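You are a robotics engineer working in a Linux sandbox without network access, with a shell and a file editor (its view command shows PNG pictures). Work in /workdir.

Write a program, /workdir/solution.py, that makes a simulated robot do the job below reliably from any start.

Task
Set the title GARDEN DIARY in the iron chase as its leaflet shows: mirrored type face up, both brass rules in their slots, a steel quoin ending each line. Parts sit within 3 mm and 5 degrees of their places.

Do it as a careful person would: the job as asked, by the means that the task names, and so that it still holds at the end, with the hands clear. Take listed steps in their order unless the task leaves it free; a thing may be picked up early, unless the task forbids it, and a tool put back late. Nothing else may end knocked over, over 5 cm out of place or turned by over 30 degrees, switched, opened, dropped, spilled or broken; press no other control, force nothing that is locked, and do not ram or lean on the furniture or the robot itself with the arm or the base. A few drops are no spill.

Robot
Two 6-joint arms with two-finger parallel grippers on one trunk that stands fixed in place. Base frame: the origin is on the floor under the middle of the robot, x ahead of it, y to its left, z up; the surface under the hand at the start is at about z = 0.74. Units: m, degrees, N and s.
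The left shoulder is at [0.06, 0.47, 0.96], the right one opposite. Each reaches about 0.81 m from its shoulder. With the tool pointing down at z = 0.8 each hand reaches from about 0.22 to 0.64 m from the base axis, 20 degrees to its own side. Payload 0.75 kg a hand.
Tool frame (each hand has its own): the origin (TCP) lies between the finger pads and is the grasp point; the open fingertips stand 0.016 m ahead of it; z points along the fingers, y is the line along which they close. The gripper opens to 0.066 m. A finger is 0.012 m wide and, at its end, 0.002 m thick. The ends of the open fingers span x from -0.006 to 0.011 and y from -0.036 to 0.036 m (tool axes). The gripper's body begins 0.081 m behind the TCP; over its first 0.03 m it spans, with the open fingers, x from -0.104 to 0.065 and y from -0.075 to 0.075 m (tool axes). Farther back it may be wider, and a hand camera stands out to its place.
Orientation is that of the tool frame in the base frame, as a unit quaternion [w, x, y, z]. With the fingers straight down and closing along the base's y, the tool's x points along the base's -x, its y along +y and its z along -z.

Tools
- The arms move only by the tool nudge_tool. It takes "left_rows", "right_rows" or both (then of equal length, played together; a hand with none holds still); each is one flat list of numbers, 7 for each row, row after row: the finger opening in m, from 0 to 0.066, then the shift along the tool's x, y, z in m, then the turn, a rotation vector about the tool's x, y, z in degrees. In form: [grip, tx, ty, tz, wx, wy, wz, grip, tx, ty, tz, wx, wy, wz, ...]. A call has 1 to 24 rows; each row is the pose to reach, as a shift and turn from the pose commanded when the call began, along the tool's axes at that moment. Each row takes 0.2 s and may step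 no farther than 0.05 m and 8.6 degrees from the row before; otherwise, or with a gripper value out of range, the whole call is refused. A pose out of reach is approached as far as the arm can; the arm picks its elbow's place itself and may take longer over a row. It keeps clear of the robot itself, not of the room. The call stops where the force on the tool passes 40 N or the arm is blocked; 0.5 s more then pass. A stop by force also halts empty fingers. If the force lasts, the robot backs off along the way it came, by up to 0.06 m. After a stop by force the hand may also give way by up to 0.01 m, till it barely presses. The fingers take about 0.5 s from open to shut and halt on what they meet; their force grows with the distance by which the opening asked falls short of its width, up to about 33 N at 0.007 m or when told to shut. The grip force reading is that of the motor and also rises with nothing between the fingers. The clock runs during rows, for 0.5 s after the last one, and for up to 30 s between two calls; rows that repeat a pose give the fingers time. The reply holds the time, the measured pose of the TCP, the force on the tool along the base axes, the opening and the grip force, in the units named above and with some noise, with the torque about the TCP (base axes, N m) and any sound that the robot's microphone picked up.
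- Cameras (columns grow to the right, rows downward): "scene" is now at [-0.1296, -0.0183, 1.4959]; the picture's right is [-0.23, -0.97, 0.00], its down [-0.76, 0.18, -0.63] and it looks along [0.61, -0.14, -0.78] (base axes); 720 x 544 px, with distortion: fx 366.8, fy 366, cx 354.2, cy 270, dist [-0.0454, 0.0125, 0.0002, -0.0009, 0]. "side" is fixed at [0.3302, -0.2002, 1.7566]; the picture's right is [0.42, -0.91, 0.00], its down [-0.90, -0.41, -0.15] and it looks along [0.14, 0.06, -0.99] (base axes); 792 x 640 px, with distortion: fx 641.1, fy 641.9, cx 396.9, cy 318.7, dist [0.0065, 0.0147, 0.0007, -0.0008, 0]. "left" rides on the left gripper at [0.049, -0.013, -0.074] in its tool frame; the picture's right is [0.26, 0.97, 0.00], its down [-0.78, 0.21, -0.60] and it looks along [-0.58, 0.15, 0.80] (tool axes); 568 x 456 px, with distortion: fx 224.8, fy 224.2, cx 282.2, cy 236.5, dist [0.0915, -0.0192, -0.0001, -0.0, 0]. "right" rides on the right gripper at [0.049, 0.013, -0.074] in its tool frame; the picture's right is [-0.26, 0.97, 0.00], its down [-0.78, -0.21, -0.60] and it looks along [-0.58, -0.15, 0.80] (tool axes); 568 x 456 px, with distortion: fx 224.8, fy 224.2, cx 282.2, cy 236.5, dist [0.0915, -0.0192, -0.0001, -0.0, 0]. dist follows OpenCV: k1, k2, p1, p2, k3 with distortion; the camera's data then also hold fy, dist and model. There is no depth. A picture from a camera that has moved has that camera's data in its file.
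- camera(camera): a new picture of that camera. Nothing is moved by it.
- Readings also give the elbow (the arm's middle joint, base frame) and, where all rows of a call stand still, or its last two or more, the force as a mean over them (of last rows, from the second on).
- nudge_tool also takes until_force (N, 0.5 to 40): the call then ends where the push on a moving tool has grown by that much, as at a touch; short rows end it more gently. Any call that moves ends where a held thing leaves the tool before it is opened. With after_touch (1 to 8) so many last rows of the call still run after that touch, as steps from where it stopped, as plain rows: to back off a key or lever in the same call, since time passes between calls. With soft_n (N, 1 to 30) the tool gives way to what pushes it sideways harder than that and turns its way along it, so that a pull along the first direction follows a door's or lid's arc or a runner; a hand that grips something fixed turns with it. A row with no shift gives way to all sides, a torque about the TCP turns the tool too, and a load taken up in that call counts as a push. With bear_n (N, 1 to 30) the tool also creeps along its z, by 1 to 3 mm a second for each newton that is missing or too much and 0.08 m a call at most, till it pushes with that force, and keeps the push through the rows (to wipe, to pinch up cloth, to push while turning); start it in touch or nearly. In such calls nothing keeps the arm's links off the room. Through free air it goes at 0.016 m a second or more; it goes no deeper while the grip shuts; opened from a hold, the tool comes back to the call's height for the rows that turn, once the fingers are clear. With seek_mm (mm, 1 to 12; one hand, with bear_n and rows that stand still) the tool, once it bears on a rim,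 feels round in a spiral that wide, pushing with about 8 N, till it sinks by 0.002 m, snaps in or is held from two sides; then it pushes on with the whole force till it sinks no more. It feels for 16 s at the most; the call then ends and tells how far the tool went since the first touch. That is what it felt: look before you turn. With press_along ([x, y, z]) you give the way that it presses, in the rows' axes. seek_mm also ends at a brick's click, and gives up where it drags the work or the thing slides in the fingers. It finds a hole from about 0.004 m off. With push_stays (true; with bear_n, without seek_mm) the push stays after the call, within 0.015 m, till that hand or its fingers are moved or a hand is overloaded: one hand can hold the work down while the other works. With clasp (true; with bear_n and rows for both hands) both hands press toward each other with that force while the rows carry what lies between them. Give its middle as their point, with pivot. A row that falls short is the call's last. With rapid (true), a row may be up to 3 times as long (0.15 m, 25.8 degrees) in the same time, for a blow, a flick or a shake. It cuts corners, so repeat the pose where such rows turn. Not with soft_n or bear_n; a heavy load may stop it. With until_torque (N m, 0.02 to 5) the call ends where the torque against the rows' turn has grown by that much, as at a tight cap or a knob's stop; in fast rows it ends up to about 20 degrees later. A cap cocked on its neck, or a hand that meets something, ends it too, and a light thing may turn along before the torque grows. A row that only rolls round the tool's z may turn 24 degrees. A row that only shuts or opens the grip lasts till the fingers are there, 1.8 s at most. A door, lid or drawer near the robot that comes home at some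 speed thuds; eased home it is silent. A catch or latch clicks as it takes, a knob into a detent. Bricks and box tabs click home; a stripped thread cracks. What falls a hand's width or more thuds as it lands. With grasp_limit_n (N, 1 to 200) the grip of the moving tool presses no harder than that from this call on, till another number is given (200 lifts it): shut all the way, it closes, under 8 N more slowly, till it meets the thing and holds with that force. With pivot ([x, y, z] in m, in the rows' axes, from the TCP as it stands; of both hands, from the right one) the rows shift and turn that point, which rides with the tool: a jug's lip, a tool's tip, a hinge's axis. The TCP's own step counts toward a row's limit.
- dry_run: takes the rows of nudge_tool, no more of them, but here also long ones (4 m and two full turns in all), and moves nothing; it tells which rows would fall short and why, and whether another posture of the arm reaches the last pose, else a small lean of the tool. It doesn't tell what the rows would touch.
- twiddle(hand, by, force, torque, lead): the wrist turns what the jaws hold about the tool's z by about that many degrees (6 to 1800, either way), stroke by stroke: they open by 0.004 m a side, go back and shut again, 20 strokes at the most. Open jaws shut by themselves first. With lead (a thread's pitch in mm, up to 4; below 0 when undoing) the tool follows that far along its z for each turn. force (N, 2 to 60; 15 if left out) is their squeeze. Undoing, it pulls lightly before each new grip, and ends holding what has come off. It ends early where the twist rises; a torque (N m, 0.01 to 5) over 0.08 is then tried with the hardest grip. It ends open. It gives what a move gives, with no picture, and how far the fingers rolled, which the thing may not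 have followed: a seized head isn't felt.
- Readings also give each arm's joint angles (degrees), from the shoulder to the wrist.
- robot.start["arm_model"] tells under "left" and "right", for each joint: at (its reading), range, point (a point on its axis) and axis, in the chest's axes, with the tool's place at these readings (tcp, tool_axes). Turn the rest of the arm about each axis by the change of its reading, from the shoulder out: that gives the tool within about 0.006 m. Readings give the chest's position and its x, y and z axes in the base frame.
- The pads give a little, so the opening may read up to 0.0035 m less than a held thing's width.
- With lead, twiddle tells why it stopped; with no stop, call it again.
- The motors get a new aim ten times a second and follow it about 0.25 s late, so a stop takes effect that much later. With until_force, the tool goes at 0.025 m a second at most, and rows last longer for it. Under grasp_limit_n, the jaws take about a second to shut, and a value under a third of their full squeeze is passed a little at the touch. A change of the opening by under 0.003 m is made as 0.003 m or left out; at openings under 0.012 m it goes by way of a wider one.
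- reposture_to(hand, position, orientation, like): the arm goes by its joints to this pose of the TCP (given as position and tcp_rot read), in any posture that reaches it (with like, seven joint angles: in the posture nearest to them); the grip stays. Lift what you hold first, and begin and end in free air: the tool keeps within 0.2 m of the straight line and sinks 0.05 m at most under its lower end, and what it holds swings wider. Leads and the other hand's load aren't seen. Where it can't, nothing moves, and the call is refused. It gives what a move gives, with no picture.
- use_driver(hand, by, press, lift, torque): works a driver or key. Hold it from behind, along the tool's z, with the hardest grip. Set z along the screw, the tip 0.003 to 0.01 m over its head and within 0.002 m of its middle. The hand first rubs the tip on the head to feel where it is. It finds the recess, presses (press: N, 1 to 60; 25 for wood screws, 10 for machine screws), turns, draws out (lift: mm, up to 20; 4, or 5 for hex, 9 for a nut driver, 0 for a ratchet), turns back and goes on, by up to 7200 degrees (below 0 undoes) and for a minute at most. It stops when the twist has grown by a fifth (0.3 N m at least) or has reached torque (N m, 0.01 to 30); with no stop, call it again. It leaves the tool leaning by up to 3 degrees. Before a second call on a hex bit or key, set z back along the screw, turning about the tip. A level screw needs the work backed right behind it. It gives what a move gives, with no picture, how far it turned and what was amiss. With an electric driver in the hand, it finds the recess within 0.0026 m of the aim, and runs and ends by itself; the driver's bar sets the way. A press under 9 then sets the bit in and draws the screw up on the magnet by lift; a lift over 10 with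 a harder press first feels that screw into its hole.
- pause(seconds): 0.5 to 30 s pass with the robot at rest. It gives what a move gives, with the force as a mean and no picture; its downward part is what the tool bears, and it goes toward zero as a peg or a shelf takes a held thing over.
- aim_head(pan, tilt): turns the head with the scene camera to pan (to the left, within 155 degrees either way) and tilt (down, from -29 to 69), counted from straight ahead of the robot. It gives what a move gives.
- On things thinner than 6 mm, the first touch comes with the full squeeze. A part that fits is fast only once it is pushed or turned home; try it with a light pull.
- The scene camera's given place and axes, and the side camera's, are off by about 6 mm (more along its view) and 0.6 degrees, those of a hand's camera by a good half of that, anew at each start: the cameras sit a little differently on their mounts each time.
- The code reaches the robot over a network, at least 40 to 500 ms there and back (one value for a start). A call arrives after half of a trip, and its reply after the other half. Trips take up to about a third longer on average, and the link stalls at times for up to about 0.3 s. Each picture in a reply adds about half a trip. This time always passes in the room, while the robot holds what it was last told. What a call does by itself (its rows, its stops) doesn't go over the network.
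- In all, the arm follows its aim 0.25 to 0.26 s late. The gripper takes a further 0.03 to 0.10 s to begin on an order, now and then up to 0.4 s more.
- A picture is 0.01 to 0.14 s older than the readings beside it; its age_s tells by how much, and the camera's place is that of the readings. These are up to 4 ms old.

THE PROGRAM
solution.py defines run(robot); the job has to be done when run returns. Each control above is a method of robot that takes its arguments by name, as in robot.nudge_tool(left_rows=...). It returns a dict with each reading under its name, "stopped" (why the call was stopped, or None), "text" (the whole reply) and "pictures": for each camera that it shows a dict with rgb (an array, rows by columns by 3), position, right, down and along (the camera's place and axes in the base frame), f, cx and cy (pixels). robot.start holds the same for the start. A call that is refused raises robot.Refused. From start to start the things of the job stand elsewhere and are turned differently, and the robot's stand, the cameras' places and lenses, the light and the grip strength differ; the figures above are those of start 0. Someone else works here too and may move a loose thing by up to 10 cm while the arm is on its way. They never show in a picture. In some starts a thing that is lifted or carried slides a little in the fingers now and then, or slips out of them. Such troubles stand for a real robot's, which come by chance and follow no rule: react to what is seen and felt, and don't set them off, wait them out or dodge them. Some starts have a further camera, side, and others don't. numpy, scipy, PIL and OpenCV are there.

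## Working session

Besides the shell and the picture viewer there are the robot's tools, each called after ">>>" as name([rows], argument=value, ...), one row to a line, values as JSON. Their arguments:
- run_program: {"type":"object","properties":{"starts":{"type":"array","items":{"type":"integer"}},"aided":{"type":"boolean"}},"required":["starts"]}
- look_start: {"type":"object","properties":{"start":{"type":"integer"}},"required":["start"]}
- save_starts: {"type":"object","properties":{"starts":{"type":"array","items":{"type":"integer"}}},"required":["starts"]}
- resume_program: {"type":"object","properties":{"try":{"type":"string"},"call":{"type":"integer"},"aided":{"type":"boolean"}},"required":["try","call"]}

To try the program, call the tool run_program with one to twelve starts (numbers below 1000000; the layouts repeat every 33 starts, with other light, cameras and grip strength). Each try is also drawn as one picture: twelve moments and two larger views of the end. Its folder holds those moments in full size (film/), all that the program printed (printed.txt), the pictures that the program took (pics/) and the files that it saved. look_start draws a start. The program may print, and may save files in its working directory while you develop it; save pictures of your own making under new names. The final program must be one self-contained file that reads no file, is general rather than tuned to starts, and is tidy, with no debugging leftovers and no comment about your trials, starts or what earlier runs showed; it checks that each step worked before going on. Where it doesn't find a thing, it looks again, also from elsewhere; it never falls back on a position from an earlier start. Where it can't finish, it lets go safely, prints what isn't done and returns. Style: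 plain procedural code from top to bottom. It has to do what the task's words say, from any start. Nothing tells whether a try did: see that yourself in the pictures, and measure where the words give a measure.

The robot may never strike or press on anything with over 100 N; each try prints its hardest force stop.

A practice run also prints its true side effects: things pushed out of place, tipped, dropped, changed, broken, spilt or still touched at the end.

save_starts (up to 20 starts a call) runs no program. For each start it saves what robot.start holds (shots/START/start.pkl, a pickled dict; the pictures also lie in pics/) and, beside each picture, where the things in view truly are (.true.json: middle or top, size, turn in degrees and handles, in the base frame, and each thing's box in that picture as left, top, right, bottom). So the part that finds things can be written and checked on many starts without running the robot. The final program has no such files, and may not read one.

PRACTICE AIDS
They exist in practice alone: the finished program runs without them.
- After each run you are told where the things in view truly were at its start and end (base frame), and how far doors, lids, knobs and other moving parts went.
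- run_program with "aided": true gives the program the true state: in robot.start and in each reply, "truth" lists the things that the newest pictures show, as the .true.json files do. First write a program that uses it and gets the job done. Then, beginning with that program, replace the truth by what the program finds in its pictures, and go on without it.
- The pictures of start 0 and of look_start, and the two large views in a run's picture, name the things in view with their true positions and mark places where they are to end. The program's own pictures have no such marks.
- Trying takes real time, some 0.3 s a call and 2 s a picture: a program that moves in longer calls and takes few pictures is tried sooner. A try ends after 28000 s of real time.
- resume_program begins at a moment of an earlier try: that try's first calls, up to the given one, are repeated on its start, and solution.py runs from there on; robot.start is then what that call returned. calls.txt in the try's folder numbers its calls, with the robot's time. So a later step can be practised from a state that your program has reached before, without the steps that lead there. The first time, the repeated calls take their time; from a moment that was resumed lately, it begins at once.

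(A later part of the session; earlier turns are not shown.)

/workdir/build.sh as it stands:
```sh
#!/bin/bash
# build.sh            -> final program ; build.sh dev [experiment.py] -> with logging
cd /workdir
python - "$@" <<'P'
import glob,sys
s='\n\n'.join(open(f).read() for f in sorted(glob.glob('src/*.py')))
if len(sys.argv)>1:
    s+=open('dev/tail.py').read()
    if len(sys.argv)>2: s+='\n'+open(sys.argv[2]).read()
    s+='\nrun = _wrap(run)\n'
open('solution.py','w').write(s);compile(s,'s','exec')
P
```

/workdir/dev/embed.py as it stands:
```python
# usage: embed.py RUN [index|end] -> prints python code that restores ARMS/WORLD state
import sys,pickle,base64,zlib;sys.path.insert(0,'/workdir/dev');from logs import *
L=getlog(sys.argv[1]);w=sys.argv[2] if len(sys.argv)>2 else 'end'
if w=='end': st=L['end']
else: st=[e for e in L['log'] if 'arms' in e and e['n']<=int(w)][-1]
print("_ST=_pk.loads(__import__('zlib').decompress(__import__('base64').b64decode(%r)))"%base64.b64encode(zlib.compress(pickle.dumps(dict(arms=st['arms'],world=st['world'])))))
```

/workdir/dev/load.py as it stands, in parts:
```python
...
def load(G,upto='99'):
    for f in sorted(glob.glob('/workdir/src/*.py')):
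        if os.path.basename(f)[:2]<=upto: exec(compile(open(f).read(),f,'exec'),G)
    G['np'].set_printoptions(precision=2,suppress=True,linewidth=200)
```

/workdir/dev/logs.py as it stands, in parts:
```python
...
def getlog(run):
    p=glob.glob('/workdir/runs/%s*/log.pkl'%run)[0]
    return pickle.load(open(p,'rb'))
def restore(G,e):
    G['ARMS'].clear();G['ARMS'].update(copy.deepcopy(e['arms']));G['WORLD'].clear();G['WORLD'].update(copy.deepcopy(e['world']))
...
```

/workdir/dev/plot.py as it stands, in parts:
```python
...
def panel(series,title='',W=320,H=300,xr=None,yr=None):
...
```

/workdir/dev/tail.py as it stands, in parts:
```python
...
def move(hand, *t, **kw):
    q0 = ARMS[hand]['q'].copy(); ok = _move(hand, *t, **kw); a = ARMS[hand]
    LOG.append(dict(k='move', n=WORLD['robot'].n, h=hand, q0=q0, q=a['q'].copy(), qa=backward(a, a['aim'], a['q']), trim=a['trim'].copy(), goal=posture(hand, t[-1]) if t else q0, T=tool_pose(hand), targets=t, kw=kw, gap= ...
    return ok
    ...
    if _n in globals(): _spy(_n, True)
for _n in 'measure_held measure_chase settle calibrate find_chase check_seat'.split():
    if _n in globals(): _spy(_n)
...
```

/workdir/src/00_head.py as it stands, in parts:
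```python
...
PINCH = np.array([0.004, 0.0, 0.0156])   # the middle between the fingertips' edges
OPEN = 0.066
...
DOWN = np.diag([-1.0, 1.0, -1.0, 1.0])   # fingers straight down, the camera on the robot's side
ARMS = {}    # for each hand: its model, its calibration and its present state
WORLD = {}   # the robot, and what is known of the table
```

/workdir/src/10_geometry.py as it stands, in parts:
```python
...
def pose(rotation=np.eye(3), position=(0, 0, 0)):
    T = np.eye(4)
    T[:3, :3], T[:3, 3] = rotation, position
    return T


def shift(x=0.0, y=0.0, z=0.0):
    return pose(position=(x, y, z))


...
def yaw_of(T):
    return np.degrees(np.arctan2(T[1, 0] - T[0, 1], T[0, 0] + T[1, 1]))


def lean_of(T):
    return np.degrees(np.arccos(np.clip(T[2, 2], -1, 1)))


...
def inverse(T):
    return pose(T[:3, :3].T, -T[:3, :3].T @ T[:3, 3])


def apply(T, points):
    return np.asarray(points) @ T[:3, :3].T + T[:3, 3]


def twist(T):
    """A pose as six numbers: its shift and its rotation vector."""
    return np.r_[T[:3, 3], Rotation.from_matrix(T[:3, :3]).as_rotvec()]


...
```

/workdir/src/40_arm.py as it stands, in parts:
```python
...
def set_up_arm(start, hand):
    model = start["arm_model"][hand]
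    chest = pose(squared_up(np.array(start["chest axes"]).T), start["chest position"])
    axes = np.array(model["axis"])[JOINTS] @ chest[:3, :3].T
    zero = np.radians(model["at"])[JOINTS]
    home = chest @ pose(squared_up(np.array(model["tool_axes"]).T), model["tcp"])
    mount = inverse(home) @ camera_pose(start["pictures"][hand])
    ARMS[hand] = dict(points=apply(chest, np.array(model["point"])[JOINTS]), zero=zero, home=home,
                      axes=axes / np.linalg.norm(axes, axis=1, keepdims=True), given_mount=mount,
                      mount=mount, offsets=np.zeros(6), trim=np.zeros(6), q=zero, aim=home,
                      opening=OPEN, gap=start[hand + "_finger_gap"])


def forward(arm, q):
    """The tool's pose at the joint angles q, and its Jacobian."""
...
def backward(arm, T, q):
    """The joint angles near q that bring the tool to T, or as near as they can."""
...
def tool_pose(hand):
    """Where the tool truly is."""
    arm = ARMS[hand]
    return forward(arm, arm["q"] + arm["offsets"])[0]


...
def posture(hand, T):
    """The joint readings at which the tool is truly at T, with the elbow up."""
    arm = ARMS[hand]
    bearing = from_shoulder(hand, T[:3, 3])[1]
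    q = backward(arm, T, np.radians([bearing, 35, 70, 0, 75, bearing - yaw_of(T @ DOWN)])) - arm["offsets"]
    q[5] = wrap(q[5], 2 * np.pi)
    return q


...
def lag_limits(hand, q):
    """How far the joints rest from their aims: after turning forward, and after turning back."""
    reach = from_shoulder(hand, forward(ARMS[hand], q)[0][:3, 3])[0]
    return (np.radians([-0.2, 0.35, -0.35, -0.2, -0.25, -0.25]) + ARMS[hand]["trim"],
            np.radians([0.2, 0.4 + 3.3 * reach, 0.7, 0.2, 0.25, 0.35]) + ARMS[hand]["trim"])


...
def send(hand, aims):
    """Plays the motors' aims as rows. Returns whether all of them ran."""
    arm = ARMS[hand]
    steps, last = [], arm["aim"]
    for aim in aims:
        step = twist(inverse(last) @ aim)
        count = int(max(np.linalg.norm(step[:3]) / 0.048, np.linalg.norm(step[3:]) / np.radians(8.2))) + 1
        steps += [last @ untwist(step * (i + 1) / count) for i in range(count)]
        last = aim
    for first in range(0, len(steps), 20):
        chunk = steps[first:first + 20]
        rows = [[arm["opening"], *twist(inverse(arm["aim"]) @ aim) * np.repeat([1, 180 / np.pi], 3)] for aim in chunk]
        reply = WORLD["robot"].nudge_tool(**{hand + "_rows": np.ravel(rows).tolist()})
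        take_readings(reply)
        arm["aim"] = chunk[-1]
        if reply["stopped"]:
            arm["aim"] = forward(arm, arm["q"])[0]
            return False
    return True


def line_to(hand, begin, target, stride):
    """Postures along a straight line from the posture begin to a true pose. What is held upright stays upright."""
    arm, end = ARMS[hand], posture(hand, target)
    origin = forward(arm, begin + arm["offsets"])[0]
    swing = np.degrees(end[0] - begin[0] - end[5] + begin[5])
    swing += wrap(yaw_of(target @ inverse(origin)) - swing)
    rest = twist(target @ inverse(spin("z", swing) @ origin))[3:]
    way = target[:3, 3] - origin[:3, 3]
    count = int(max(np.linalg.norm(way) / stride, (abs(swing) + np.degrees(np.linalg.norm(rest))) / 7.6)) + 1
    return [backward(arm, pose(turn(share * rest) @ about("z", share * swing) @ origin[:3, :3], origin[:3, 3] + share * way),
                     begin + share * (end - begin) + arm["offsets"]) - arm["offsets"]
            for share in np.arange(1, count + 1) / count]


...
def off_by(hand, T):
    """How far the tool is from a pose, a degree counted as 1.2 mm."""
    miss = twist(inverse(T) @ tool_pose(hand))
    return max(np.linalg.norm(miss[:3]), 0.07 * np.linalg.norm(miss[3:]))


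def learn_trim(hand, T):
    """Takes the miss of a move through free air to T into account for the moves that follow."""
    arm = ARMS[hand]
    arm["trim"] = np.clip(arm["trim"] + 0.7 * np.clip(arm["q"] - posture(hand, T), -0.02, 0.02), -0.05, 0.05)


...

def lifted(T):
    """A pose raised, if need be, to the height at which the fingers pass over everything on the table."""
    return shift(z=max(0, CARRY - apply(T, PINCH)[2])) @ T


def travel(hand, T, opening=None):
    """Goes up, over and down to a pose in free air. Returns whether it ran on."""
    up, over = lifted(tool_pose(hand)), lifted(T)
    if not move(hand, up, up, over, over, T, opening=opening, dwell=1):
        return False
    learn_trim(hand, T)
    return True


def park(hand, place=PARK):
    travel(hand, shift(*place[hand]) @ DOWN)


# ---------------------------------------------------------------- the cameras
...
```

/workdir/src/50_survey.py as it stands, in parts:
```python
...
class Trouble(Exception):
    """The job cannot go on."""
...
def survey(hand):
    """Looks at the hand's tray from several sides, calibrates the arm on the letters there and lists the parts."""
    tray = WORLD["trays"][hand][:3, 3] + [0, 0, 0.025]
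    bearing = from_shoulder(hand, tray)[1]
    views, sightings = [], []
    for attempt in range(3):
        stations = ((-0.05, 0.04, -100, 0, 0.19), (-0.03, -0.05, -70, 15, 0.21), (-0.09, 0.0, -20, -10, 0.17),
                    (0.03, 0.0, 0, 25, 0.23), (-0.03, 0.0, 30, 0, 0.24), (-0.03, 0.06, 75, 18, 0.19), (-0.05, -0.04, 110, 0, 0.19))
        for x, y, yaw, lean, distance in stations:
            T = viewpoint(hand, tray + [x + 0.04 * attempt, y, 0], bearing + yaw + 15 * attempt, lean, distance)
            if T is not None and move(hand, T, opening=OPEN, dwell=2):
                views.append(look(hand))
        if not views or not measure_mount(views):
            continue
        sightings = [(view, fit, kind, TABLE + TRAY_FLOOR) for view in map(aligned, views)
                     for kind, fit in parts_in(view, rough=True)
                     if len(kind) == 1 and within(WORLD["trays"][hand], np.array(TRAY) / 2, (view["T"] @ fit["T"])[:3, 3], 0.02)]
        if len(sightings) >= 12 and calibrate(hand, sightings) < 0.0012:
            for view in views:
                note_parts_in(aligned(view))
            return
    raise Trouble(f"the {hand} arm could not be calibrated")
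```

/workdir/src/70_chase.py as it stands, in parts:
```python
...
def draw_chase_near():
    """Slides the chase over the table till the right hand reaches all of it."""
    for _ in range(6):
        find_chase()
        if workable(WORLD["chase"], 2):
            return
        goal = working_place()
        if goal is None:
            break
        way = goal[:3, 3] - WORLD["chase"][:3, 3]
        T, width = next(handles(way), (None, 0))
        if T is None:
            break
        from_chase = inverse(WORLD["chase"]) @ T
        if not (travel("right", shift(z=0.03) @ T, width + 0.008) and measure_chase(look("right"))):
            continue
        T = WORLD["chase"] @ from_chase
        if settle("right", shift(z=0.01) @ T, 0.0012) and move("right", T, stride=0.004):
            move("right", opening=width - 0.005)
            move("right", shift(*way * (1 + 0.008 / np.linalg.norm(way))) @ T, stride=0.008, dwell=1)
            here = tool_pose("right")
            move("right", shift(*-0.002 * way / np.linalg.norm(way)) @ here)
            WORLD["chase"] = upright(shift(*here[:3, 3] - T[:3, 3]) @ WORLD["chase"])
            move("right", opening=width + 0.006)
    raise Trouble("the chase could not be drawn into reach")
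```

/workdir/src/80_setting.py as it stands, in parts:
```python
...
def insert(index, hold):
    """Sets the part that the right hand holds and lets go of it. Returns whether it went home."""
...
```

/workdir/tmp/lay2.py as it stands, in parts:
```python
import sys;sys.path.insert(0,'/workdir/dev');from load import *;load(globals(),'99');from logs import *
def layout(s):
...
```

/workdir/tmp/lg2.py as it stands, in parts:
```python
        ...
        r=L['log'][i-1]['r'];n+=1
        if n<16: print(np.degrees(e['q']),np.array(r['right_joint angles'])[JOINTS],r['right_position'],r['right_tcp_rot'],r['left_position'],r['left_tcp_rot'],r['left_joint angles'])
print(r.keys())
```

>>> run_program(starts=[9])

```text
start 9: the program ran to its end; ended at 273 s after 170 calls; force stops 0; side effects: none; picture: runs/012_start9/film.png
truly, at the start (base frame, m): iron chase middle [0.482, -0.147, 0.748], turned -95.0 degrees; letter g type middle [0.477, 0.11, 0.756], turned -97.0 degrees; letter a type middle [0.456, -0.345, 0.756], turned -112.0 degrees; letter r type middle [0.543, 0.054, 0.756], turned -99.0 degrees; letter d type middle [0.506, -0.416, 0.756], turned -101.0 degrees; letter e type middle [0.411, 0.167, 0.756], turned -88.0 degrees; letter n type middle [0.376, -0.378, 0.756], turned -108.0 degrees; leaf ornament middle [0.36, -0.429, 0.756], turned -113.0 degrees; letter d type middle [0.407, 0.059, 0.756], turned -92.0 degrees; letter i type middle [0.521, -0.364, 0.756], turned -102.0 degrees; letter a type middle [0.479, 0.164, 0.756], turned -90.0 degrees; letter r type middle [0.426, -0.449, 0.756], turned -108.0 degrees; letter y type middle [0.409, 0.113, 0.756], turned -92.0 degrees; leaf ornament middle [0.441, -0.397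, 0.756], turned -108.0 degrees; brass rule middle [0.432, -0.503, 0.756], turned -16.0 degrees; steel quoin middle [0.475, 0.056, 0.755], turned -96.0 degrees
truly, at the end (base frame, m): iron chase middle [0.453, -0.195, 0.748], turned -99.0 degrees; letter g type middle [0.477, 0.11, 0.756], turned -97.0 degrees; letter a type middle [0.456, -0.345, 0.756], turned -112.0 degrees; letter r type middle [0.543, 0.054, 0.756], turned -99.0 degrees; letter d type middle [0.506, -0.416, 0.756], turned -101.0 degrees; letter e type middle [0.411, 0.167, 0.756], turned -88.0 degrees; letter n type middle [0.376, -0.378, 0.756], turned -108.0 degrees; leaf ornament middle [0.36, -0.429, 0.756], turned -113.0 degrees; letter d type middle [0.407, 0.059, 0.756], turned -92.0 degrees; letter i type middle [0.521, -0.364, 0.756], turned -102.0 degrees; letter a type middle [0.479, 0.164, 0.756], turned -90.0 degrees; letter r type middle [0.426, -0.449, 0.756], turned -108.0 degrees; letter y type middle [0.409, 0.113, 0.756], turned -92.0 degrees; leaf ornament middle [0.441, -0.397, 0.756], turned -108.0 degrees; brass rule middle [0.432, -0.503, 0.756], turned -16.0 degrees; steel quoin middle [0.475, 0.056, 0.755], turned -96.0 degrees
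Traceback (most recent call last):
  File "solution.py", line 1227, in run
    try: fn(rec)
         ~~^^^^^
  File "solution.py", line 1173, in run
    if not insert(index, fetch(kind)):
                         ~~~~~^^^^^^
  File "solution.py", line 1211, in f
    r = fn(*a, **kw)
  File "solution.py", line 1148, in fetch
    raise Trouble(f"no {kind} was found")
<run_path>.Trouble: no G was found

calls 170 pics 26 real 150 cpu 23
```

```bash
cd /workdir && export OPENBLAS_NUM_THREADS=1 && cat > dev/tr.py <<'E'
# tr.py RUN [from call] [to call] [m] : trace of a run
import sys;sys.path.insert(0,'/workdir/dev');from load import *;load(globals(),'99');from logs import *
np.set_printoptions(precision=1)
L=getlog(sys.argv[1]);a=int(sys.argv[2]) if len(sys.argv)>2 else 0;b=int(sys.argv[3]) if len(sys.argv)>3 else 9999;opt=sys.argv[4] if len(sys.argv)>4 else ''
def tw(T): return twist(T)*np.repeat([1000,180/np.pi],3)
def P(T): return '(%.1f,%.1f,%.1f|%.1f ln%.1f)'%(*T[:3,3]*1000,yaw_of(T),lean_of(T))
def sh(x):
    if isinstance(x,np.ndarray) and x.shape==(4,4): return P(x)
    if isinstance(x,dict): return x.get('kind','')+(P(x['T']) if 'kind' in x else '.')
    if isinstance(x,list): return '['+' '.join(sh(v) for v in x[:3])+']'
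    return '%.4g'%x if isinstance(x,float) else str(x)
for e in L['log']:
    if not a<=e['n']<=b: continue
    k=e['k']
    if k=='view': print(e['n'],'VIEW',e['v']['camera'])
    if k=='fit' and 'f' in opt: print('    fit',e['what'],'%.2f'%e['share'],e['count'],tw(inverse(e['guess'])@e['T']))
    if k=='call' and e['r'].get('stopped'): print(e['n'],'STOP',e['r']['stopped'])
    if k=='move' and 'm' in opt:
        t=e['targets'][-1] if e['targets'] else e['T']
        print(e['n'],'  mv',e['h'][0],len(e['targets']),(apply(t,PINCH)*1000).round().astype(int),'err',(apply(e['T'],PINCH)-apply(t,PINCH))*1000,np.degrees(twist(e['T']@inverse(t))[3:]),'gap %.1f'%(e['gap']*1000),*(['trim',np.degrees(e['trim'])] if 't' in opt else []))
    if k=='in' and 'arms' in e: print(e['n'],'>',e['name'],*[sh(x) for x in e['a'][:2]])
    if k=='out':
        if e['name']=='measure_held': print(e['n'],'< held',tw(e['a'][2]@inverse(e['r'])) if e['r'] is not None else None)
        elif e['name']=='measure_chase': print(e['n'],'< chase',e['r'],P(e['chase']))
        else: print(e['n'],'<',e['name'],sh(e['r']))
if 'l' in opt: print(' '.join(sh(p) for p in L['end']['world']['loose']))
E
cat > dev/pics.py <<'E'
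# pics.py RUN n1,n2,... [scale] [cols] : sheet of logged views (by call number)
import sys;sys.path.insert(0,'/workdir/dev');from logs import *
L=getlog(sys.argv[1]);ns=[int(x) for x in sys.argv[2].split(',')];f=float(sys.argv[3]) if len(sys.argv)>3 else 1;cols=int(sys.argv[4]) if len(sys.argv)>4 else min(3,len(ns))
V={e['n']:e for e in L['log'] if e['k']=='view'};ims=[]
for n in ns:
    im=cv2.resize(cv2.imdecode(V[n]['png'],1)[:,:,::-1],(int(568*f),int(456*f)),interpolation=cv2.INTER_CUBIC);cv2.putText(im,str(n),(5,20),0,.6,(0,255,0),2);ims.append(im)
while len(ims)%cols: ims.append(ims[0]*0)
cv2.imwrite('/workdir/tmp/a.png',np.vstack([np.hstack(ims[k:k+cols]) for k in range(0,len(ims),cols)]))
E
python dev/tr.py 012 40 999 ml | cut -c1-900
```

```text
40   mv r 1 [ 436 -348  866] err [0.8 4.3 4.1] [ 0.3 -0.5  0.5] gap 66.1
41 VIEW right
42   mv r 1 [ 425 -437  864] err [2.1 3.8 3. ] [-0.  -0.3  0.3] gap 66.1
43 VIEW right
43 < calibrate 0.0006924
43 < survey None
43 > draw_chase_near
44   mv r 5 [ 518 -138  868] err [-2.4  7.6  3.6] [-0.1 -0.8  0.1] gap 66.1
45 VIEW right
45 < chase True (479.4,-149.3,743.4|-96.1 ln0.7)
45 < chase True (479.4,-149.3,743.4|-96.1 ln0.7)
45 < find_chase None
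46   mv r 5 [ 479 -149  784] err [-0.4 -0.2  2.5] [ 0.  0. -0.] gap 30.1
47 VIEW right
47 < chase False (479.4,-149.3,743.4|-96.1 ln0.7)
48   mv r 5 [ 511 -142  871] err [ 3.4 -2.   1. ] [-0.2 -0.1 -0.4] gap 30.1
49 VIEW right
49 < chase True (532.7,-198.0,743.0|-96.8 ln0.5)
49 < chase True (532.7,-197.9,743.0|-96.8 ln0.5)
49 < find_chase None
50   mv r 5 [ 533 -198  783] err [-2.1  2.3 -1.2] [ 0.2  0.2 -0.1] gap 30.1
51 VIEW right
51 < chase True (531.9,-198.8,743.8|-96.7 ln0.8)
52   mv r 4 [ 532 -199  764] err [-1.4 -0.7 -0.4] [ 0.1 -0.1  0.5] gap 30.1
53   mv r 4 [ 532 -199  764] err [ 1.4 -1.   1.2] [-0.1 -0.1 -0.4] gap 30.1
54   mv r 4 [ 532 -199  764] err [-1.6  2.  -1.1] [ 0.4 -0.1  0.3] gap 30.1
55   mv r 4 [ 532 -199  764] err [-0.5 -0.8  0.1] [-0.2  0.1 -0.2] gap 30.1
55 < settle True
56   mv r 1 [ 532 -199  754] err [-2.  -2.  -2.1] [-0.5  0.5  0.5] gap 30.1
57   mv r 0 [ 531 -201  751] err [0. 0. 0.] [0. 0. 0.] gap 21.7
58   mv r 1 [ 431 -179  754] err [ 17.6 -22.1  -2.1] [-0.6 -0.6 -2.8] gap 22.0
59   mv r 1 [ 451 -202  752] err [-2.6 -0.  -0.3] [-0.3  0.7  0.1] gap 21.7
60   mv r 0 [ 452 -201  754] err [0. 0. 0.] [0. 0. 0.] gap 28.3
61   mv r 5 [ 481 -195  868] err [ 2.2 -1.   0.4] [-0.   0.1  0. ] gap 27.6
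62 VIEW right
62 < chase True (449.2,-197.0,743.2|-99.6 ln0.8)
62 < chase True (449.2,-197.0,743.3|-99.6 ln0.8)
62 < find_chase None
62 < draw_chase_near None
62 > fetch G
63   mv r 5 [ 356 -380  864] err [-1.5  0.2 -1.4] [ 0.6  0.1 -0.2] gap 27.6
63 > pick left G(481.1,110.3,744.0|-96.2 ln0.0)
66   mv l 5 [481 110 792] err [-12.5  55.  207.8] [ -18.8    1.  -121.4] gap 50.0
67 VIEW left
69   mv l 1 [481 111 781] err [-10.1  52.9 202.3] [ -18.8    2.6 -121. ] gap 50.0
71   mv l 4 [481 111 757] err [ -6.7  51.1 206.5] [ -18.9    4.5 -120.6] gap 50.0
73   mv l 4 [481 111 757] err [ -1.6  47.6 202.3] [ -19.4    4.7 -121.3] gap 50.0
75   mv l 4 [481 111 757] err [  2.9  45.6 202.4] [ -18.7    4.2 -121.5] gap 50.0
77   mv l 4 [481 111 757] err [  2.1  45.1 197.1] [ -19.     4.3 -121.4] gap 50.0
79   mv l 4 [481 111 757] err [  5.3  44.4 196. ] [ -18.5    3.6 -121. ] gap 50.0
79 < settle False
79 < pick None
82   mv l 5 [336 300 904] err [ 150.5 -138.7   54.8] [ 16.   13.8 141.3] gap 50.0
83   mv r 5 [ 356 -380  864] err [0.  1.  0.3] [-0.2  0.1  0.1] gap 27.6
83 > pick left G(480.8,110.9,743.4|-96.3 ln0.0)
86   mv l 5 [481 111 792] err [  5.4  51.8 167.6] [ -19.4    2.  -119.9] gap 50.0
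87 VIEW left
89   mv l 1 [481 111 782] err [  4.7  51.5 165.9] [ -20.2    3.1 -119.2] gap 50.0
91   mv l 4 [481 111 758] err [  7.4  48.  184.2] [ -20.4    2.8 -119.6] gap 50.0
93   mv l 4 [481 111 758] err [  9.8  44.8 187.2] [ -20.7    2.1 -119.9] gap 50.0
95   mv l 4 [481 111 758] err [  8.5  45.3 183.7] [ -21.1    2.3 -119.4] gap 50.0
97   mv l 4 [481 111 758] err [  9.4  44.6 180.8] [ -21.4    2.4 -119.5] gap 50.0
99   mv l 4 [481 111 758] err [ 10.8  43.9 181.3] [ -21.6    1.7 -119. ] gap 50.0
99 < settle False
99 < pick None
102   mv l 5 [336 300 904] err [ 155.6 -137.5   39.8] [ 17.   18.3 143. ] gap 50.0
103   mv r 5 [ 356 -380  864] err [-1.   0.5 -0.9] [-0.  -0.   0.3] gap 27.6
103 > pick left G(481.1,110.9,744.7|-96.5 ln0.1)
106   mv l 5 [481 111 793] err [  9.8  52.8 151.8] [ -22.4   -0.1 -117. ] gap 50.0
107 VIEW left
109   mv l 1 [481 111 782] err [  9.6  51.3 155.6] [ -24.6    0.  -117.3] gap 50.0
111   mv l 4 [481 111 758] err [ 11.7  48.5 177.3] [ -25.    -0.3 -117. ] gap 50.0
113   mv l 4 [481 111 758] err [ 13.3  46.5 178. ] [ -25.5   -0.6 -117.5] gap 50.0
115   mv l 4 [481 111 758] err [ 15.3  43.8 178. ] [ -25.9   -1.3 -117.7] gap 50.0
117   mv l 4 [481 111 758] err [ 17.1  41.2 179. ] [ -26.    -2.2 -117.8] gap 50.0
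119   mv l 4 [481 111 758] err [ 16.4  41.3 178.7] [ -26.4   -2.8 -117.4] gap 50.0
119 < settle False
119 < pick None
122   mv l 5 [336 300 904] err [ 160.5 -137.    36.3] [ 16.5  26.5 144.9] gap 50.0
123   mv r 5 [ 356 -380  864] err [0.  0.2 1. ] [ 0.2 -0.3 -0.2] gap 27.6
123 > pick left G(481.1,110.6,745.0|-96.4 ln0.2)
126   mv l 5 [481 111 793] err [ 11.3  52.6 127.5] [ -27.    -5.8 -113.1] gap 50.0
127 VIEW left
129   mv l 1 [481 110 783] err [ 13.1  45.9 114.1] [ -26.9   -4.2 -112.3] gap 50.0
131   mv l 4 [481 110 759] err [ 16.5  40.  118.3] [ -26.7   -3.7 -112.2] gap 50.0
133   mv l 4 [481 110 759] err [ 17.3  35.6 105.1] [ -27.2   -2.7 -112.7] gap 50.0
135   mv l 4 [481 110 759] err [ 19.4  34.3 105.8] [ -28.    -3.7 -112.4] gap 50.0
137   mv l 4 [481 110 759] err [ 19.7  30.  107.3] [ -29.    -4.8 -112. ] gap 50.0
139   mv l 4 [481 110 759] err [ 21.2  29.  106.4] [ -29.8   -5.5 -111.1] gap 50.0
139 < settle False
139 < pick None
142   mv l 5 [336 300 904] err [ 169.2 -130.7  -21.7] [ 17.4  40.4 153.6] gap 50.0
143   mv r 5 [ 356 -380  864] err [-1.6 -0.4 -0.8] [0.1 0.2 0.4] gap 27.6
143 > pick left G(480.9,110.4,745.4|-96.5 ln0.2)
146   mv l 5 [481 110 794] err [22.1 57.5 74.7] [-33.6 -13.2 -99.9] gap 50.0
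147 VIEW left
149   mv l 1 [481 110 784] err [19.6 43.3 65.4] [-31.9 -15.1 -98.2] gap 50.0
151   mv l 4 [481 110 760] err [20.  31.7 78. ] [-29.9 -18.2 -96.4] gap 50.0
153   mv l 4 [481 110 760] err [31.  30.4 87.8] [-24.5 -25.1 -93.4] gap 50.0
155   mv l 4 [481 110 760] err [43.8 29.8 93.7] [ -24.5  -34.3 -108.7] gap 50.0
157   mv l 4 [481 110 760] err [52.5 27.9 74.4] [-13.3 -34.6 -93.9] gap 50.0
159   mv l 4 [481 110 760] err [50.2 29.3 78.4] [-13.3 -34.4 -94. ] gap 50.0
159 < settle False
159 < pick None
162   mv l 5 [336 300 904] err [ 314.7 -122.4   66.6] [-15.4  83.3 155.7] gap 50.0
163   mv r 5 [ 356 -380  864] err [2.2 0.4 2.2] [ 0.2 -0.2 -0.5] gap 27.6
163 > pick left G(481.0,109.9,746.9|-96.2 ln0.3)
166   mv l 5 [481 110 795] err [151.6  77.9 166.1] [-35.1 -48.9 -68.5] gap 50.0
167 VIEW left
167 < pick None
170   mv l 5 [336 300 904] err [316.6  25.1  94. ] [ 23.7 -77.5 -98.6] gap 50.0
rule(508.0,214.9,744.0|-2.1 ln0.0) E(414.2,168.8,744.0|-88.4 ln0.0) Y(412.3,113.7,744.0|-92.0 ln0.0) A(483.4,165.9,744.0|-90.4 ln0.0) N(369.8,-379.9,744.0|-108.3 ln0.0) leaf(435.7,-400.2,744.0|-109.0 ln0.0) leaf(353.7,-432.2,744.0|-114.0 ln0.0) rule(426.4,-505.7,744.0|-17.4 ln0.0) A(451.8,-347.6,744.0|-112.8 ln0.0) R(419.6,-452.0,744.0|-109.0 ln0.0) D(501.7,-420.2,744.0|-101.6 ln0.0) I(518.2,-367.9,744.0|-102.4 ln0.0) quoin(386.0,-327.0,744.0|-103.0 ln0.0)
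```

```bash
cd /workdir && export OPENBLAS_NUM_THREADS=1 && python dev/tr.py 012 0 30 m | cut -c1-200; python - <<'E'
import sys;sys.path.insert(0,'/workdir/dev');from logs import *
L=getlog('012')
for e in L['log']:
    if e['k']=='call' and e['n'] in (26,27,28,29,30,64): print(e['n'],e['name'],len(e['kw'].get('left_rows',[]))//7,e['r'].get('left_joint angles'),e['text'][:200].replace('\n',' / '),'...',e['text'][-300:].replace('\n',' / '))
E
```

```text
1   mv r 5 [ 296 -500  984] err [-1.8  1.5  0.2] [ 1.1 -0.6  0.2] gap 66.1
2   mv l 5 [296 450 984] err [-1.4 -1.7  1.4] [-0.9 -0.6 -0.2] gap 66.1
4 VIEW scene
4 > survey left
6   mv l 1 [446 144 866] err [-50.8 106.7  49. ] [  1.   -0.7 -82.1] gap 66.1
7 VIEW left
9   mv l 1 [460  73 888] err [-98.1 168.4  49. ] [   4.3   -6.  -103.7] gap 66.1
10 VIEW left
12   mv l 1 [451 112 846] err [  0.5 144.3  84.9] [  -4.9   -5.4 -152.7] gap 66.1
13 VIEW left
16   mv l 1 [523 160 906] err [-104.1    2.7   66.2] [   0.7  -35.9 -174.1] gap 66.1
17 VIEW left
20   mv l 1 [494 158 917] err [-17.9  39.5  84.5] [  1.2  29.4 118.3] gap 66.1
21 VIEW left
23   mv l 1 [477 242 861] err [-50.3 -47.1  97.5] [ 2.6 21.7 62.5] gap 66.1
24 VIEW left
25   mv l 1 [462 131 866] err [  2.2  32.3 143.6] [ 3.7 16.5 64.4] gap 66.1
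26 VIEW left
26 < calibrate 0.0006741
26 < survey None
29   mv l 5 [336 300 904] err [ 133.5 -136.1   95.6] [ 14.7  13.9 139.9] gap 66.1
29 > survey right
30   mv r 1 [ 417 -426  864] err [3.1 4.4 2.1] [ 0.1 -0.7  0.4] gap 66.1
26 camera 0 None taken ... taken
27 nudge_tool 20 [31.8, 43.4, 0.0, 31.5, 13.9, 114.6, 175.1] t: 62.5 / left_position: [0.4657, 0.1671, 1.0236] / left_tcp_rot: [0.091, 0.926, -0.35, -0.107] / left_force: [4.9, -3.8, 2.5] / left_wrist_torque: [0.12, 0.14, -0.05] / left_finger_gap: 0.0661 / left_gripper_for ... .1 / right_joint angles: [-7.9, -21.4, 0.0, 123.6, 1.3, 77.8, -8.4] / right_elbow: [0.0061, -0.463, 1.2611] / left joints allow a turn about the tool's z of: [350.0, 0.0] / chest position: [-0.0001, 0.0001, 0.9599] / chest axes: [[1.0, 0.0, 0.0], [0.0, 1.0, 0.0], [0.0, 0.0, 1.0]] / head pan, tilt: [-12.0, 50.0]
28 nudge_tool 20 [31.4, 43.0, 0.0, 34.6, 14.1, 112.9, 175.1] t: 63.3 / left_position: [0.4663, 0.1696, 1.0121] / left_tcp_rot: [0.093, 0.928, -0.343, -0.116] / left_force: [13.2, -7.8, 2.9] / left_wrist_torque: [0.16, 0.07, -0.08] / left_finger_gap: 0.0661 / left_gripper_f ... .1 / right_joint angles: [-7.9, -21.4, 0.0, 123.6, 1.3, 77.8, -8.4] / right_elbow: [0.0061, -0.463, 1.2611] / left joints allow a turn about the tool's z of: [350.0, 0.0] / chest position: [-0.0001, 0.0001, 0.9599] / chest axes: [[1.0, 0.0, 0.0], [0.0, 1.0, 0.0], [0.0, 0.0, 1.0]] / head pan, tilt: [-12.0, 50.0]
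29 nudge_tool 4 [31.4, 43.0, 0.0, 34.7, 14.1, 112.9, 175.1] t: 64.2 / left_position: [0.4663, 0.1696, 1.0122] / left_tcp_rot: [0.093, 0.928, -0.343, -0.116] / left_force: [12.6, -7.7, 3.6] / left_wrist_torque: [0.15, 0.09, -0.01] / left_finger_gap: 0.0661 / left_gripper_f ... .0 / right_joint angles: [-7.9, -21.4, 0.0, 123.6, 1.3, 77.8, -8.4] / right_elbow: [0.0061, -0.463, 1.2611] / left joints allow a turn about the tool's z of: [350.0, 0.0] / chest position: [-0.0001, 0.0001, 0.9599] / chest axes: [[1.0, 0.0, 0.0], [0.0, 1.0, 0.0], [0.0, 0.0, 1.0]] / head pan, tilt: [-12.0, 50.0]
30 nudge_tool 0 [31.4, 42.9, 0.0, 34.7, 14.1, 112.8, 175.1] t: 67.8 / left_position: [0.4665, 0.1696, 1.013] / left_tcp_rot: [0.094, 0.928, -0.342, -0.115] / left_force: [11.1, -6.0, 3.1] / left_mean force: [11.37, -7.05, 2.91] / left_wrist_torque: [0.15, 0.09, -0.04] / l ... 1 / right_joint angles: [7.0, 9.8, 0.0, 113.4, 0.1, 56.2, 101.2] / right_elbow: [0.1691, -0.457, 1.2461] / right joints allow a turn about the tool's z of: [70.0, -270.0] / chest position: [-0.0001, 0.0001, 0.9599] / chest axes: [[1.0, 0.0, 0.0], [0.0, 1.0, 0.0], [0.0, 0.0, 1.0]] / head pan, tilt: [-12.0, 50.0]
64 nudge_tool 20 [31.2, 41.9, 0.0, 36.2, 14.2, 111.9, 175.2] t: 132.2 / left_position: [0.4659, 0.1706, 1.0145] / left_tcp_rot: [0.095, 0.929, -0.34, -0.112] / left_force: [11.7, -6.7, 3.8] / left_wrist_torque: [0.06, 0.17, -0.03] / left_finger_gap: 0.05 / left_gripper_for ... e: 0.1 / right_joint angles: [16.4, 2.4, 0.0, 124.5, 2.1, 51.4, 13.6] / right_elbow: [0.129, -0.45, 1.2571] / left joints allow a turn about the tool's z of: [350.0, 0.0] / chest position: [-0.0001, 0.0001, 0.9599] / chest axes: [[1.0, 0.0, 0.0], [0.0, 1.0, 0.0], [0.0, 0.0, 1.0]] / head pan, tilt: [-12.0, 50.0]
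```

```bash
cd /workdir && export OPENBLAS_NUM_THREADS=1 && python - <<'E'
import sys;sys.path.insert(0,'/workdir/dev');from load import *;load(globals(),'99');from logs import *
L=getlog('012')
for e in L['log']:
    if e['k']=='call' and e['n'] in (2,5,6): print(e['n'],e['r'].get('left_joint angles'),e['r']['left_position'],e['r']['stopped'],e['r']['t']);print((np.reshape(e['kw']['left_rows'],(-1,7))*[1,1000,1000,1000,1,1,1]).round(0)[::3]); print([l for l in e['text'].split('\n') if not l.startswith(('left_','right_','chest'))])
    if e['k']=='move' and e['n']==6: print(np.degrees(e['q0']),np.degrees(e['goal']))
E
```

```text
2 [4.5, -21.9, 0.0, 123.3, 0.8, 78.0, 4.1] [0.2984, 0.4485, 1.0014] None 7.9
[[  0.   0.   0.  -3.   0.  -0.   0.]
 [  0.   8.  67.  -2.   1.  -1.   0.]
 [  0.  19. 162.  14.   1.  -2.   0.]
 [  0.  30. 257.  28.   1.  -2.   0.]
 [  0.  41. 351.  42.   1.  -2.  -0.]
 [  0.  41. 351.  42.   1.  -2.  -0.]]
['t: 7.9', "left joints allow a turn about the tool's z of: [170.0, -170.0]", 'head pan, tilt: [-9.5, 49.7]']
5 [33.6, 10.8, 0.0, 101.4, -0.9, 67.0, 175.3] [0.391, 0.2539, 0.9307] None 14.4
[[   0.  -10.  -12.    2.   -0.   -1.   -7.]
 [   0.  -24.  -43.   14.   -0.   -1.  -30.]
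 [   0.  -38.  -74.   27.    0.   -1.  -52.]
 [   0.  -53. -106.   39.    0.   -2.  -75.]
 [   0.  -67. -137.   52.    0.   -2.  -97.]
 [   0.  -81. -168.   65.    0.   -2. -119.]
 [   0.  -92. -199.   77.   -0.   -2. -142.]]
['t: 14.4', 'left hand out of reach, approached as far as the arm can: row 20 (row 20: joint 6 at its end (1 is at the shoulder); short by 0.013 m and 8.0 degrees)', "left joints allow a turn about the tool's z of: [350.0, 0.0]", 'head pan, tilt: [-12.0, 50.0]']
6 [33.6, 10.9, 0.0, 101.3, -0.9, 67.0, 175.4] [0.3913, 0.2535, 0.9305] None 15.3
[[  0.   9.   7.   4.  -0.  -0.  -7.]
 [  0.  37.  26.  16.  -0.  -0. -30.]
 [  0.  65.  46.  28.  -1.  -1. -52.]
 [  0.  92.  65.  39.  -1.  -1. -75.]]
['t: 15.3', 'left hand out of reach, approached as far as the arm can: row 1 (row 1: joint 6 at its end (1 is at the shoulder); short by 0.012 m and 7.0 degrees)', "left joints allow a turn about the tool's z of: [350.0, 0.0]", 'head pan, tilt: [-12.0, 50.0]']
[  4.45 -21.92 123.32   0.9   78.     3.99] [ 40.66  34.48  73.43  -0.04  72.1  -95.84]
```

```bash
cd /workdir && export OPENBLAS_NUM_THREADS=1 && python dev/pics.py 012 45,47,49,51,62 0.8 && python - <<'E'
import sys;sys.path.insert(0,'/workdir/dev');from logs import *
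L=getlog('012')
for e in L['log']:
    if e['k']=='call' and 55<=e['n']<=60: r=e['r'];print(e['n'],r['t'],r['right_force'],r['right_wrist_torque'],r['right_gripper_force'],[l for l in e['text'].split('\n') if not l.startswith(('left','right_','chest','head','t:','right j'))])
E
```

```text
55 116.4 [0.2, 0.5, 2.1] [-0.11, 0.07, 0.01] 0.1 []
56 117.7 [-4.6, -2.3, 1.6] [-0.14, 0.12, -0.01] 0.0 []
57 119.1 [-9.3, -5.0, 2.0] [0.12, -0.45, -0.06] 32.7 []
58 122.5 [13.1, 0.7, -2.4] [0.02, 0.06, 0.04] 33.4 []
59 123.4 [-9.5, -4.3, 0.9] [0.07, 0.11, -0.07] 32.7 []
60 124.4 [-3.8, -0.7, 2.5] [-0.14, 0.17, 0.03] 1.3 []
```

View /workdir/tmp/a.png

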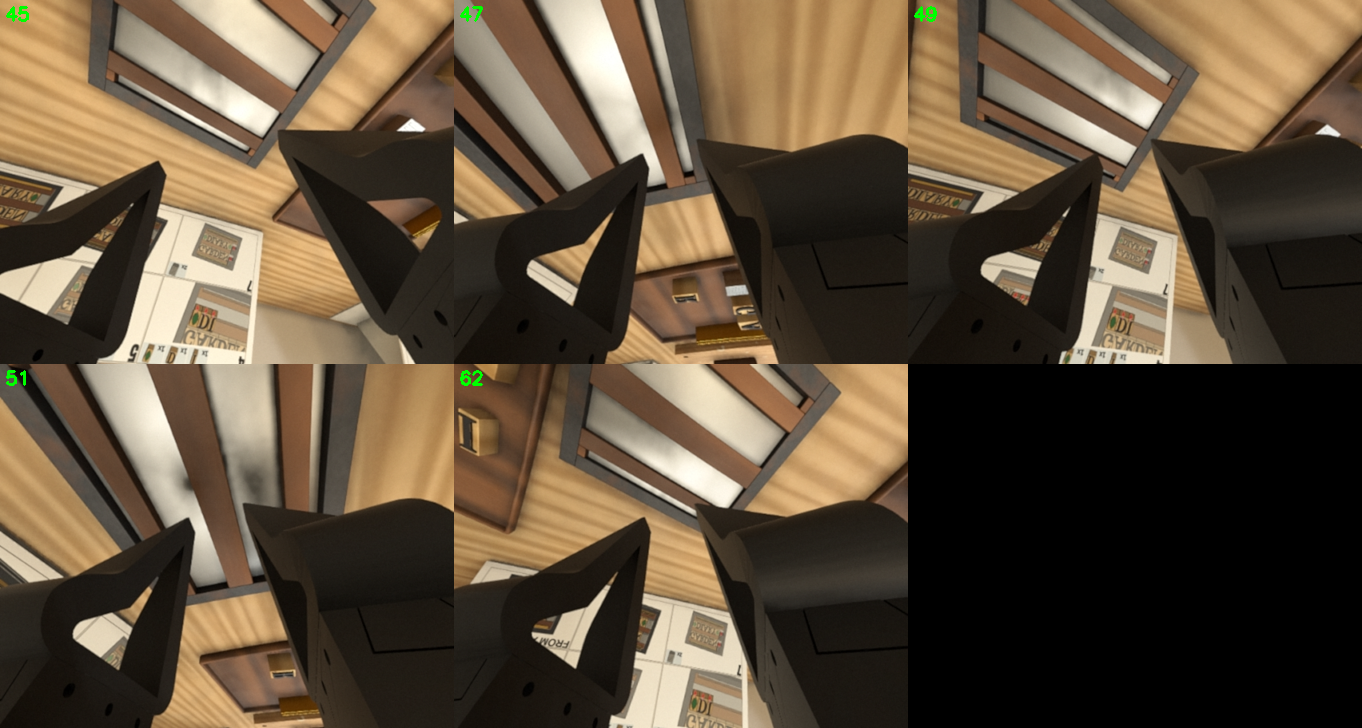

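```bash
cd /workdir && export OPENBLAS_NUM_THREADS=1 && cat > tmp/kp.py <<'E'
import sys;sys.path.insert(0,'/workdir/dev');from load import *;load(globals(),'99');from logs import *;from plot import panel
S=[]
for run in('012','010'):
    L=getlog(run);restore(globals(),L['end']);a=ARMS['right'];D=[]
    for i,e in enumerate(L['log']):
        if (e['k']=='move' and e['h']=='right') or e['k']=='step':
            r=L['log'][i-1]['r'];J=forward(a,e['q'])[1]
            D.append(np.r_[np.degrees(e['q']-e['qa']),J.T@np.r_[r['right_force'],r['right_wrist_torque']]])
    S.append(np.array(D))
P=[panel([(D[:,j],D[:,6+j],c,0) for D,c in zip(S,((0,0,255),(255,0,0)))],'j%d torque vs lag deg'%j,W=400) for j in range(6)]
cv2.imwrite('tmp/a.png',np.vstack([np.hstack(P[:3]),np.hstack(P[3:])]))
E
python tmp/kp.py
```

```text
(no output)
```

View /workdir/tmp/a.png

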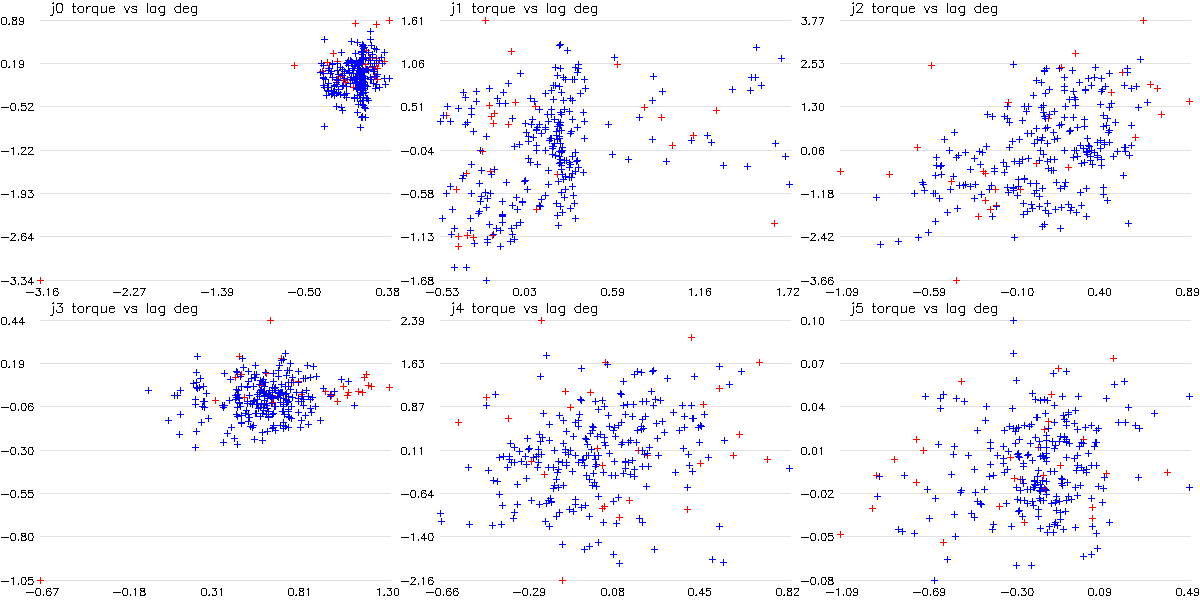

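```bash
cd /workdir && export OPENBLAS_NUM_THREADS=1
python - <<'E'
p='src/40_arm.py';s=open(p).read()
s=s.replace('''mount=mount, offsets=np.zeros(6), trim=np.zeros(6), q=zero, aim=home,
                      opening=OPEN, gap=start[hand + "_finger_gap"])''','''mount=mount, offsets=np.zeros(6), sense=np.sign(axes[0, 2]), q=zero, aim=home,
                      opening=OPEN, gap=start[hand + "_finger_gap"])''')
s=s.replace('''    q = backward(arm, T, np.radians([bearing, 35, 70, 0, 75, bearing - yaw_of(T @ DOWN)])) - arm["offsets"]
''','''    usual = [arm["sense"] * bearing, 35, 70, 0, 75, arm["sense"] * (bearing - yaw_of(T @ DOWN))]
    q = backward(arm, T, np.radians(usual)) - arm["offsets"]
''')
s=s.replace('''    return (np.radians([-0.2, 0.35, -0.35, -0.2, -0.25, -0.25]) + ARMS[hand]["trim"],
            np.radians([0.2, 0.4 + 3.3 * reach, 0.7, 0.2, 0.25, 0.35]) + ARMS[hand]["trim"])''',
'''    return np.radians([[-0.18, 0.35, -0.3, -0.2, -0.25, -0.25], [0.18, 0.4 + 3.3 * reach, 0.45, 0.2, 0.25, 0.3]])''')
s=s.replace('''        if reply["stopped"]:''','''        if reply["stopped"] or "short by" in reply["text"]:''')
s=s.replace('swing = np.degrees(end[0] - begin[0] - end[5] + begin[5])','swing = arm["sense"] * np.degrees(end[0] - begin[0] - end[5] + begin[5])')
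a=s.index('def learn_trim');b=s.index('def lifted')
s=s[:a]+'''def learn_aim(hand, T):
    """After a move through free air to T: what it missed by tells where the motors truly aim."""
    arm = ARMS[hand]
    miss = arm["q"] - posture(hand, T)
    arm["aim"] = forward(arm, backward(arm, arm["aim"], arm["q"]) + miss - 0.4 * np.clip(miss, -0.01, 0.01))[0]


def settle(hand, T, tolerance):
    """Brings the tool to rest at T, each time from above, so that friction acts alike. Returns whether it is there."""
    above = shift(z=0.008) @ T
    for _ in range(5):
        if not move(hand, above, above, shift(z=0.003) @ T, T) or off_by(hand, T) > 0.006:
            return False
        learn_aim(hand, T)
        if off_by(hand, T) < tolerance:
            break
    return off_by(hand, T) < 2 * tolerance


'''+s[b:]
a=s.index('def travel');b=s.index('def park')
s=s[:a]+'''def travel(hand, T, opening=None):
    """Goes up, over and down to a pose in free air. Returns whether it got there."""
    for _ in range(3):
        up, over = lifted(tool_pose(hand)), lifted(T)
        if not move(hand, up, up, over, over, T, opening=opening, dwell=1):
            return False
        learn_aim(hand, T)
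        if off_by(hand, T) < 0.012:
            return True
    return False


'''+s[b:]
open(p,'w').write(s)
p='src/50_survey.py';s=open(p).read()
s=s.replace("if T is not None and move(hand, T, opening=OPEN, dwell=2):","if T is not None and travel(hand, T, OPEN):")
open(p,'w').write(s)
p='src/70_chase.py';s=open(p).read()
a=s.index('            move("right", opening=width - 0.005)');b=s.index('    raise Trouble("the chase could not be drawn')
s=s[:a]+'''            move("right", opening=width - 0.004)
            lead = np.zeros(2)
            for share in [*np.linspace(0, 1, int(np.linalg.norm(way) / 0.035) + 2)[1:], 1]:
                wanted = shift(*share * way) @ T
                if not move("right", shift(*lead) @ wanted, stride=0.01, dwell=1):
                    break
                lead = np.clip(lead + 0.8 * (wanted - tool_pose("right"))[:2, 3], -0.04, 0.04)
            here = tool_pose("right")
            WORLD["chase"] = shift(*(here - T)[:2, 3]) @ WORLD["chase"]
            move("right", here)
            move("right", opening=width + 0.006)
'''+s[b:]
open(p,'w').write(s)
E
sed -i "s/ trim=a\['trim'\].copy(),//" dev/tail.py && ./build.sh dev
```

```text
(no output)
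```

>>> run_program(starts=[9])

```text
start 9: the program ran to its end; ended at 154 s after 69 calls; force stops 0; side effects: none; picture: runs/013_start9/film.png
truly, at the start (base frame, m): iron chase middle [0.482, -0.147, 0.748], turned -95.0 degrees; letter g type middle [0.477, 0.11, 0.756], turned -97.0 degrees; letter a type middle [0.456, -0.345, 0.756], turned -112.0 degrees; letter r type middle [0.543, 0.054, 0.756], turned -99.0 degrees; letter d type middle [0.506, -0.416, 0.756], turned -101.0 degrees; letter e type middle [0.411, 0.167, 0.756], turned -88.0 degrees; letter n type middle [0.376, -0.378, 0.756], turned -108.0 degrees; leaf ornament middle [0.36, -0.429, 0.756], turned -113.0 degrees; letter d type middle [0.407, 0.059, 0.756], turned -92.0 degrees; letter i type middle [0.521, -0.364, 0.756], turned -102.0 degrees; letter a type middle [0.479, 0.164, 0.756], turned -90.0 degrees; letter r type middle [0.426, -0.449, 0.756], turned -108.0 degrees; letter y type middle [0.409, 0.113, 0.756], turned -92.0 degrees; leaf ornament middle [0.441, -0.397, 0.756], turned -108.0 degrees; brass rule middle [0.432, -0.503, 0.756], turned -16.0 degrees; steel quoin middle [0.475, 0.056, 0.755], turned -96.0 degrees
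truly, at the end (base frame, m): iron chase middle [0.432, -0.177, 0.748], turned -97.0 degrees; letter g type middle [0.265, 0.001, 0.752], turned -180.0 degrees; letter a type middle [0.456, -0.345, 0.756], turned -112.0 degrees; letter r type middle [0.543, 0.054, 0.756], turned -99.0 degrees; letter d type middle [0.506, -0.416, 0.756], turned -101.0 degrees; letter e type middle [0.411, 0.167, 0.756], turned -88.0 degrees; letter n type middle [0.376, -0.378, 0.756], turned -108.0 degrees; leaf ornament middle [0.36, -0.429, 0.756], turned -113.0 degrees; letter d type middle [0.407, 0.059, 0.756], turned -92.0 degrees; letter i type middle [0.521, -0.364, 0.756], turned -102.0 degrees; letter a type middle [0.479, 0.164, 0.756], turned -90.0 degrees; letter r type middle [0.426, -0.449, 0.756], turned -108.0 degrees; letter y type middle [0.409, 0.113, 0.756], turned -92.0 degrees; leaf ornament middle [0.441, -0.397, 0.756], turned -108.0 degrees; brass rule middle [0.432, -0.503, 0.756], turned -16.0 degrees; steel quoin middle [0.475, 0.056, 0.755], turned -96.0 degrees
Traceback (most recent call last):
  File "solution.py", line 1236, in run
    try: fn(rec)
         ~~^^^^^
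  File "solution.py", line 1182, in run
    if not insert(index, fetch(kind)):
                         ~~~~~^^^^^^
  File "solution.py", line 1220, in f
    r = fn(*a, **kw)
  File "solution.py", line 1157, in fetch
    raise Trouble(f"no {kind} was found")
<run_path>.Trouble: no G was found

calls 69 pics 20 real 101 cpu 26
```

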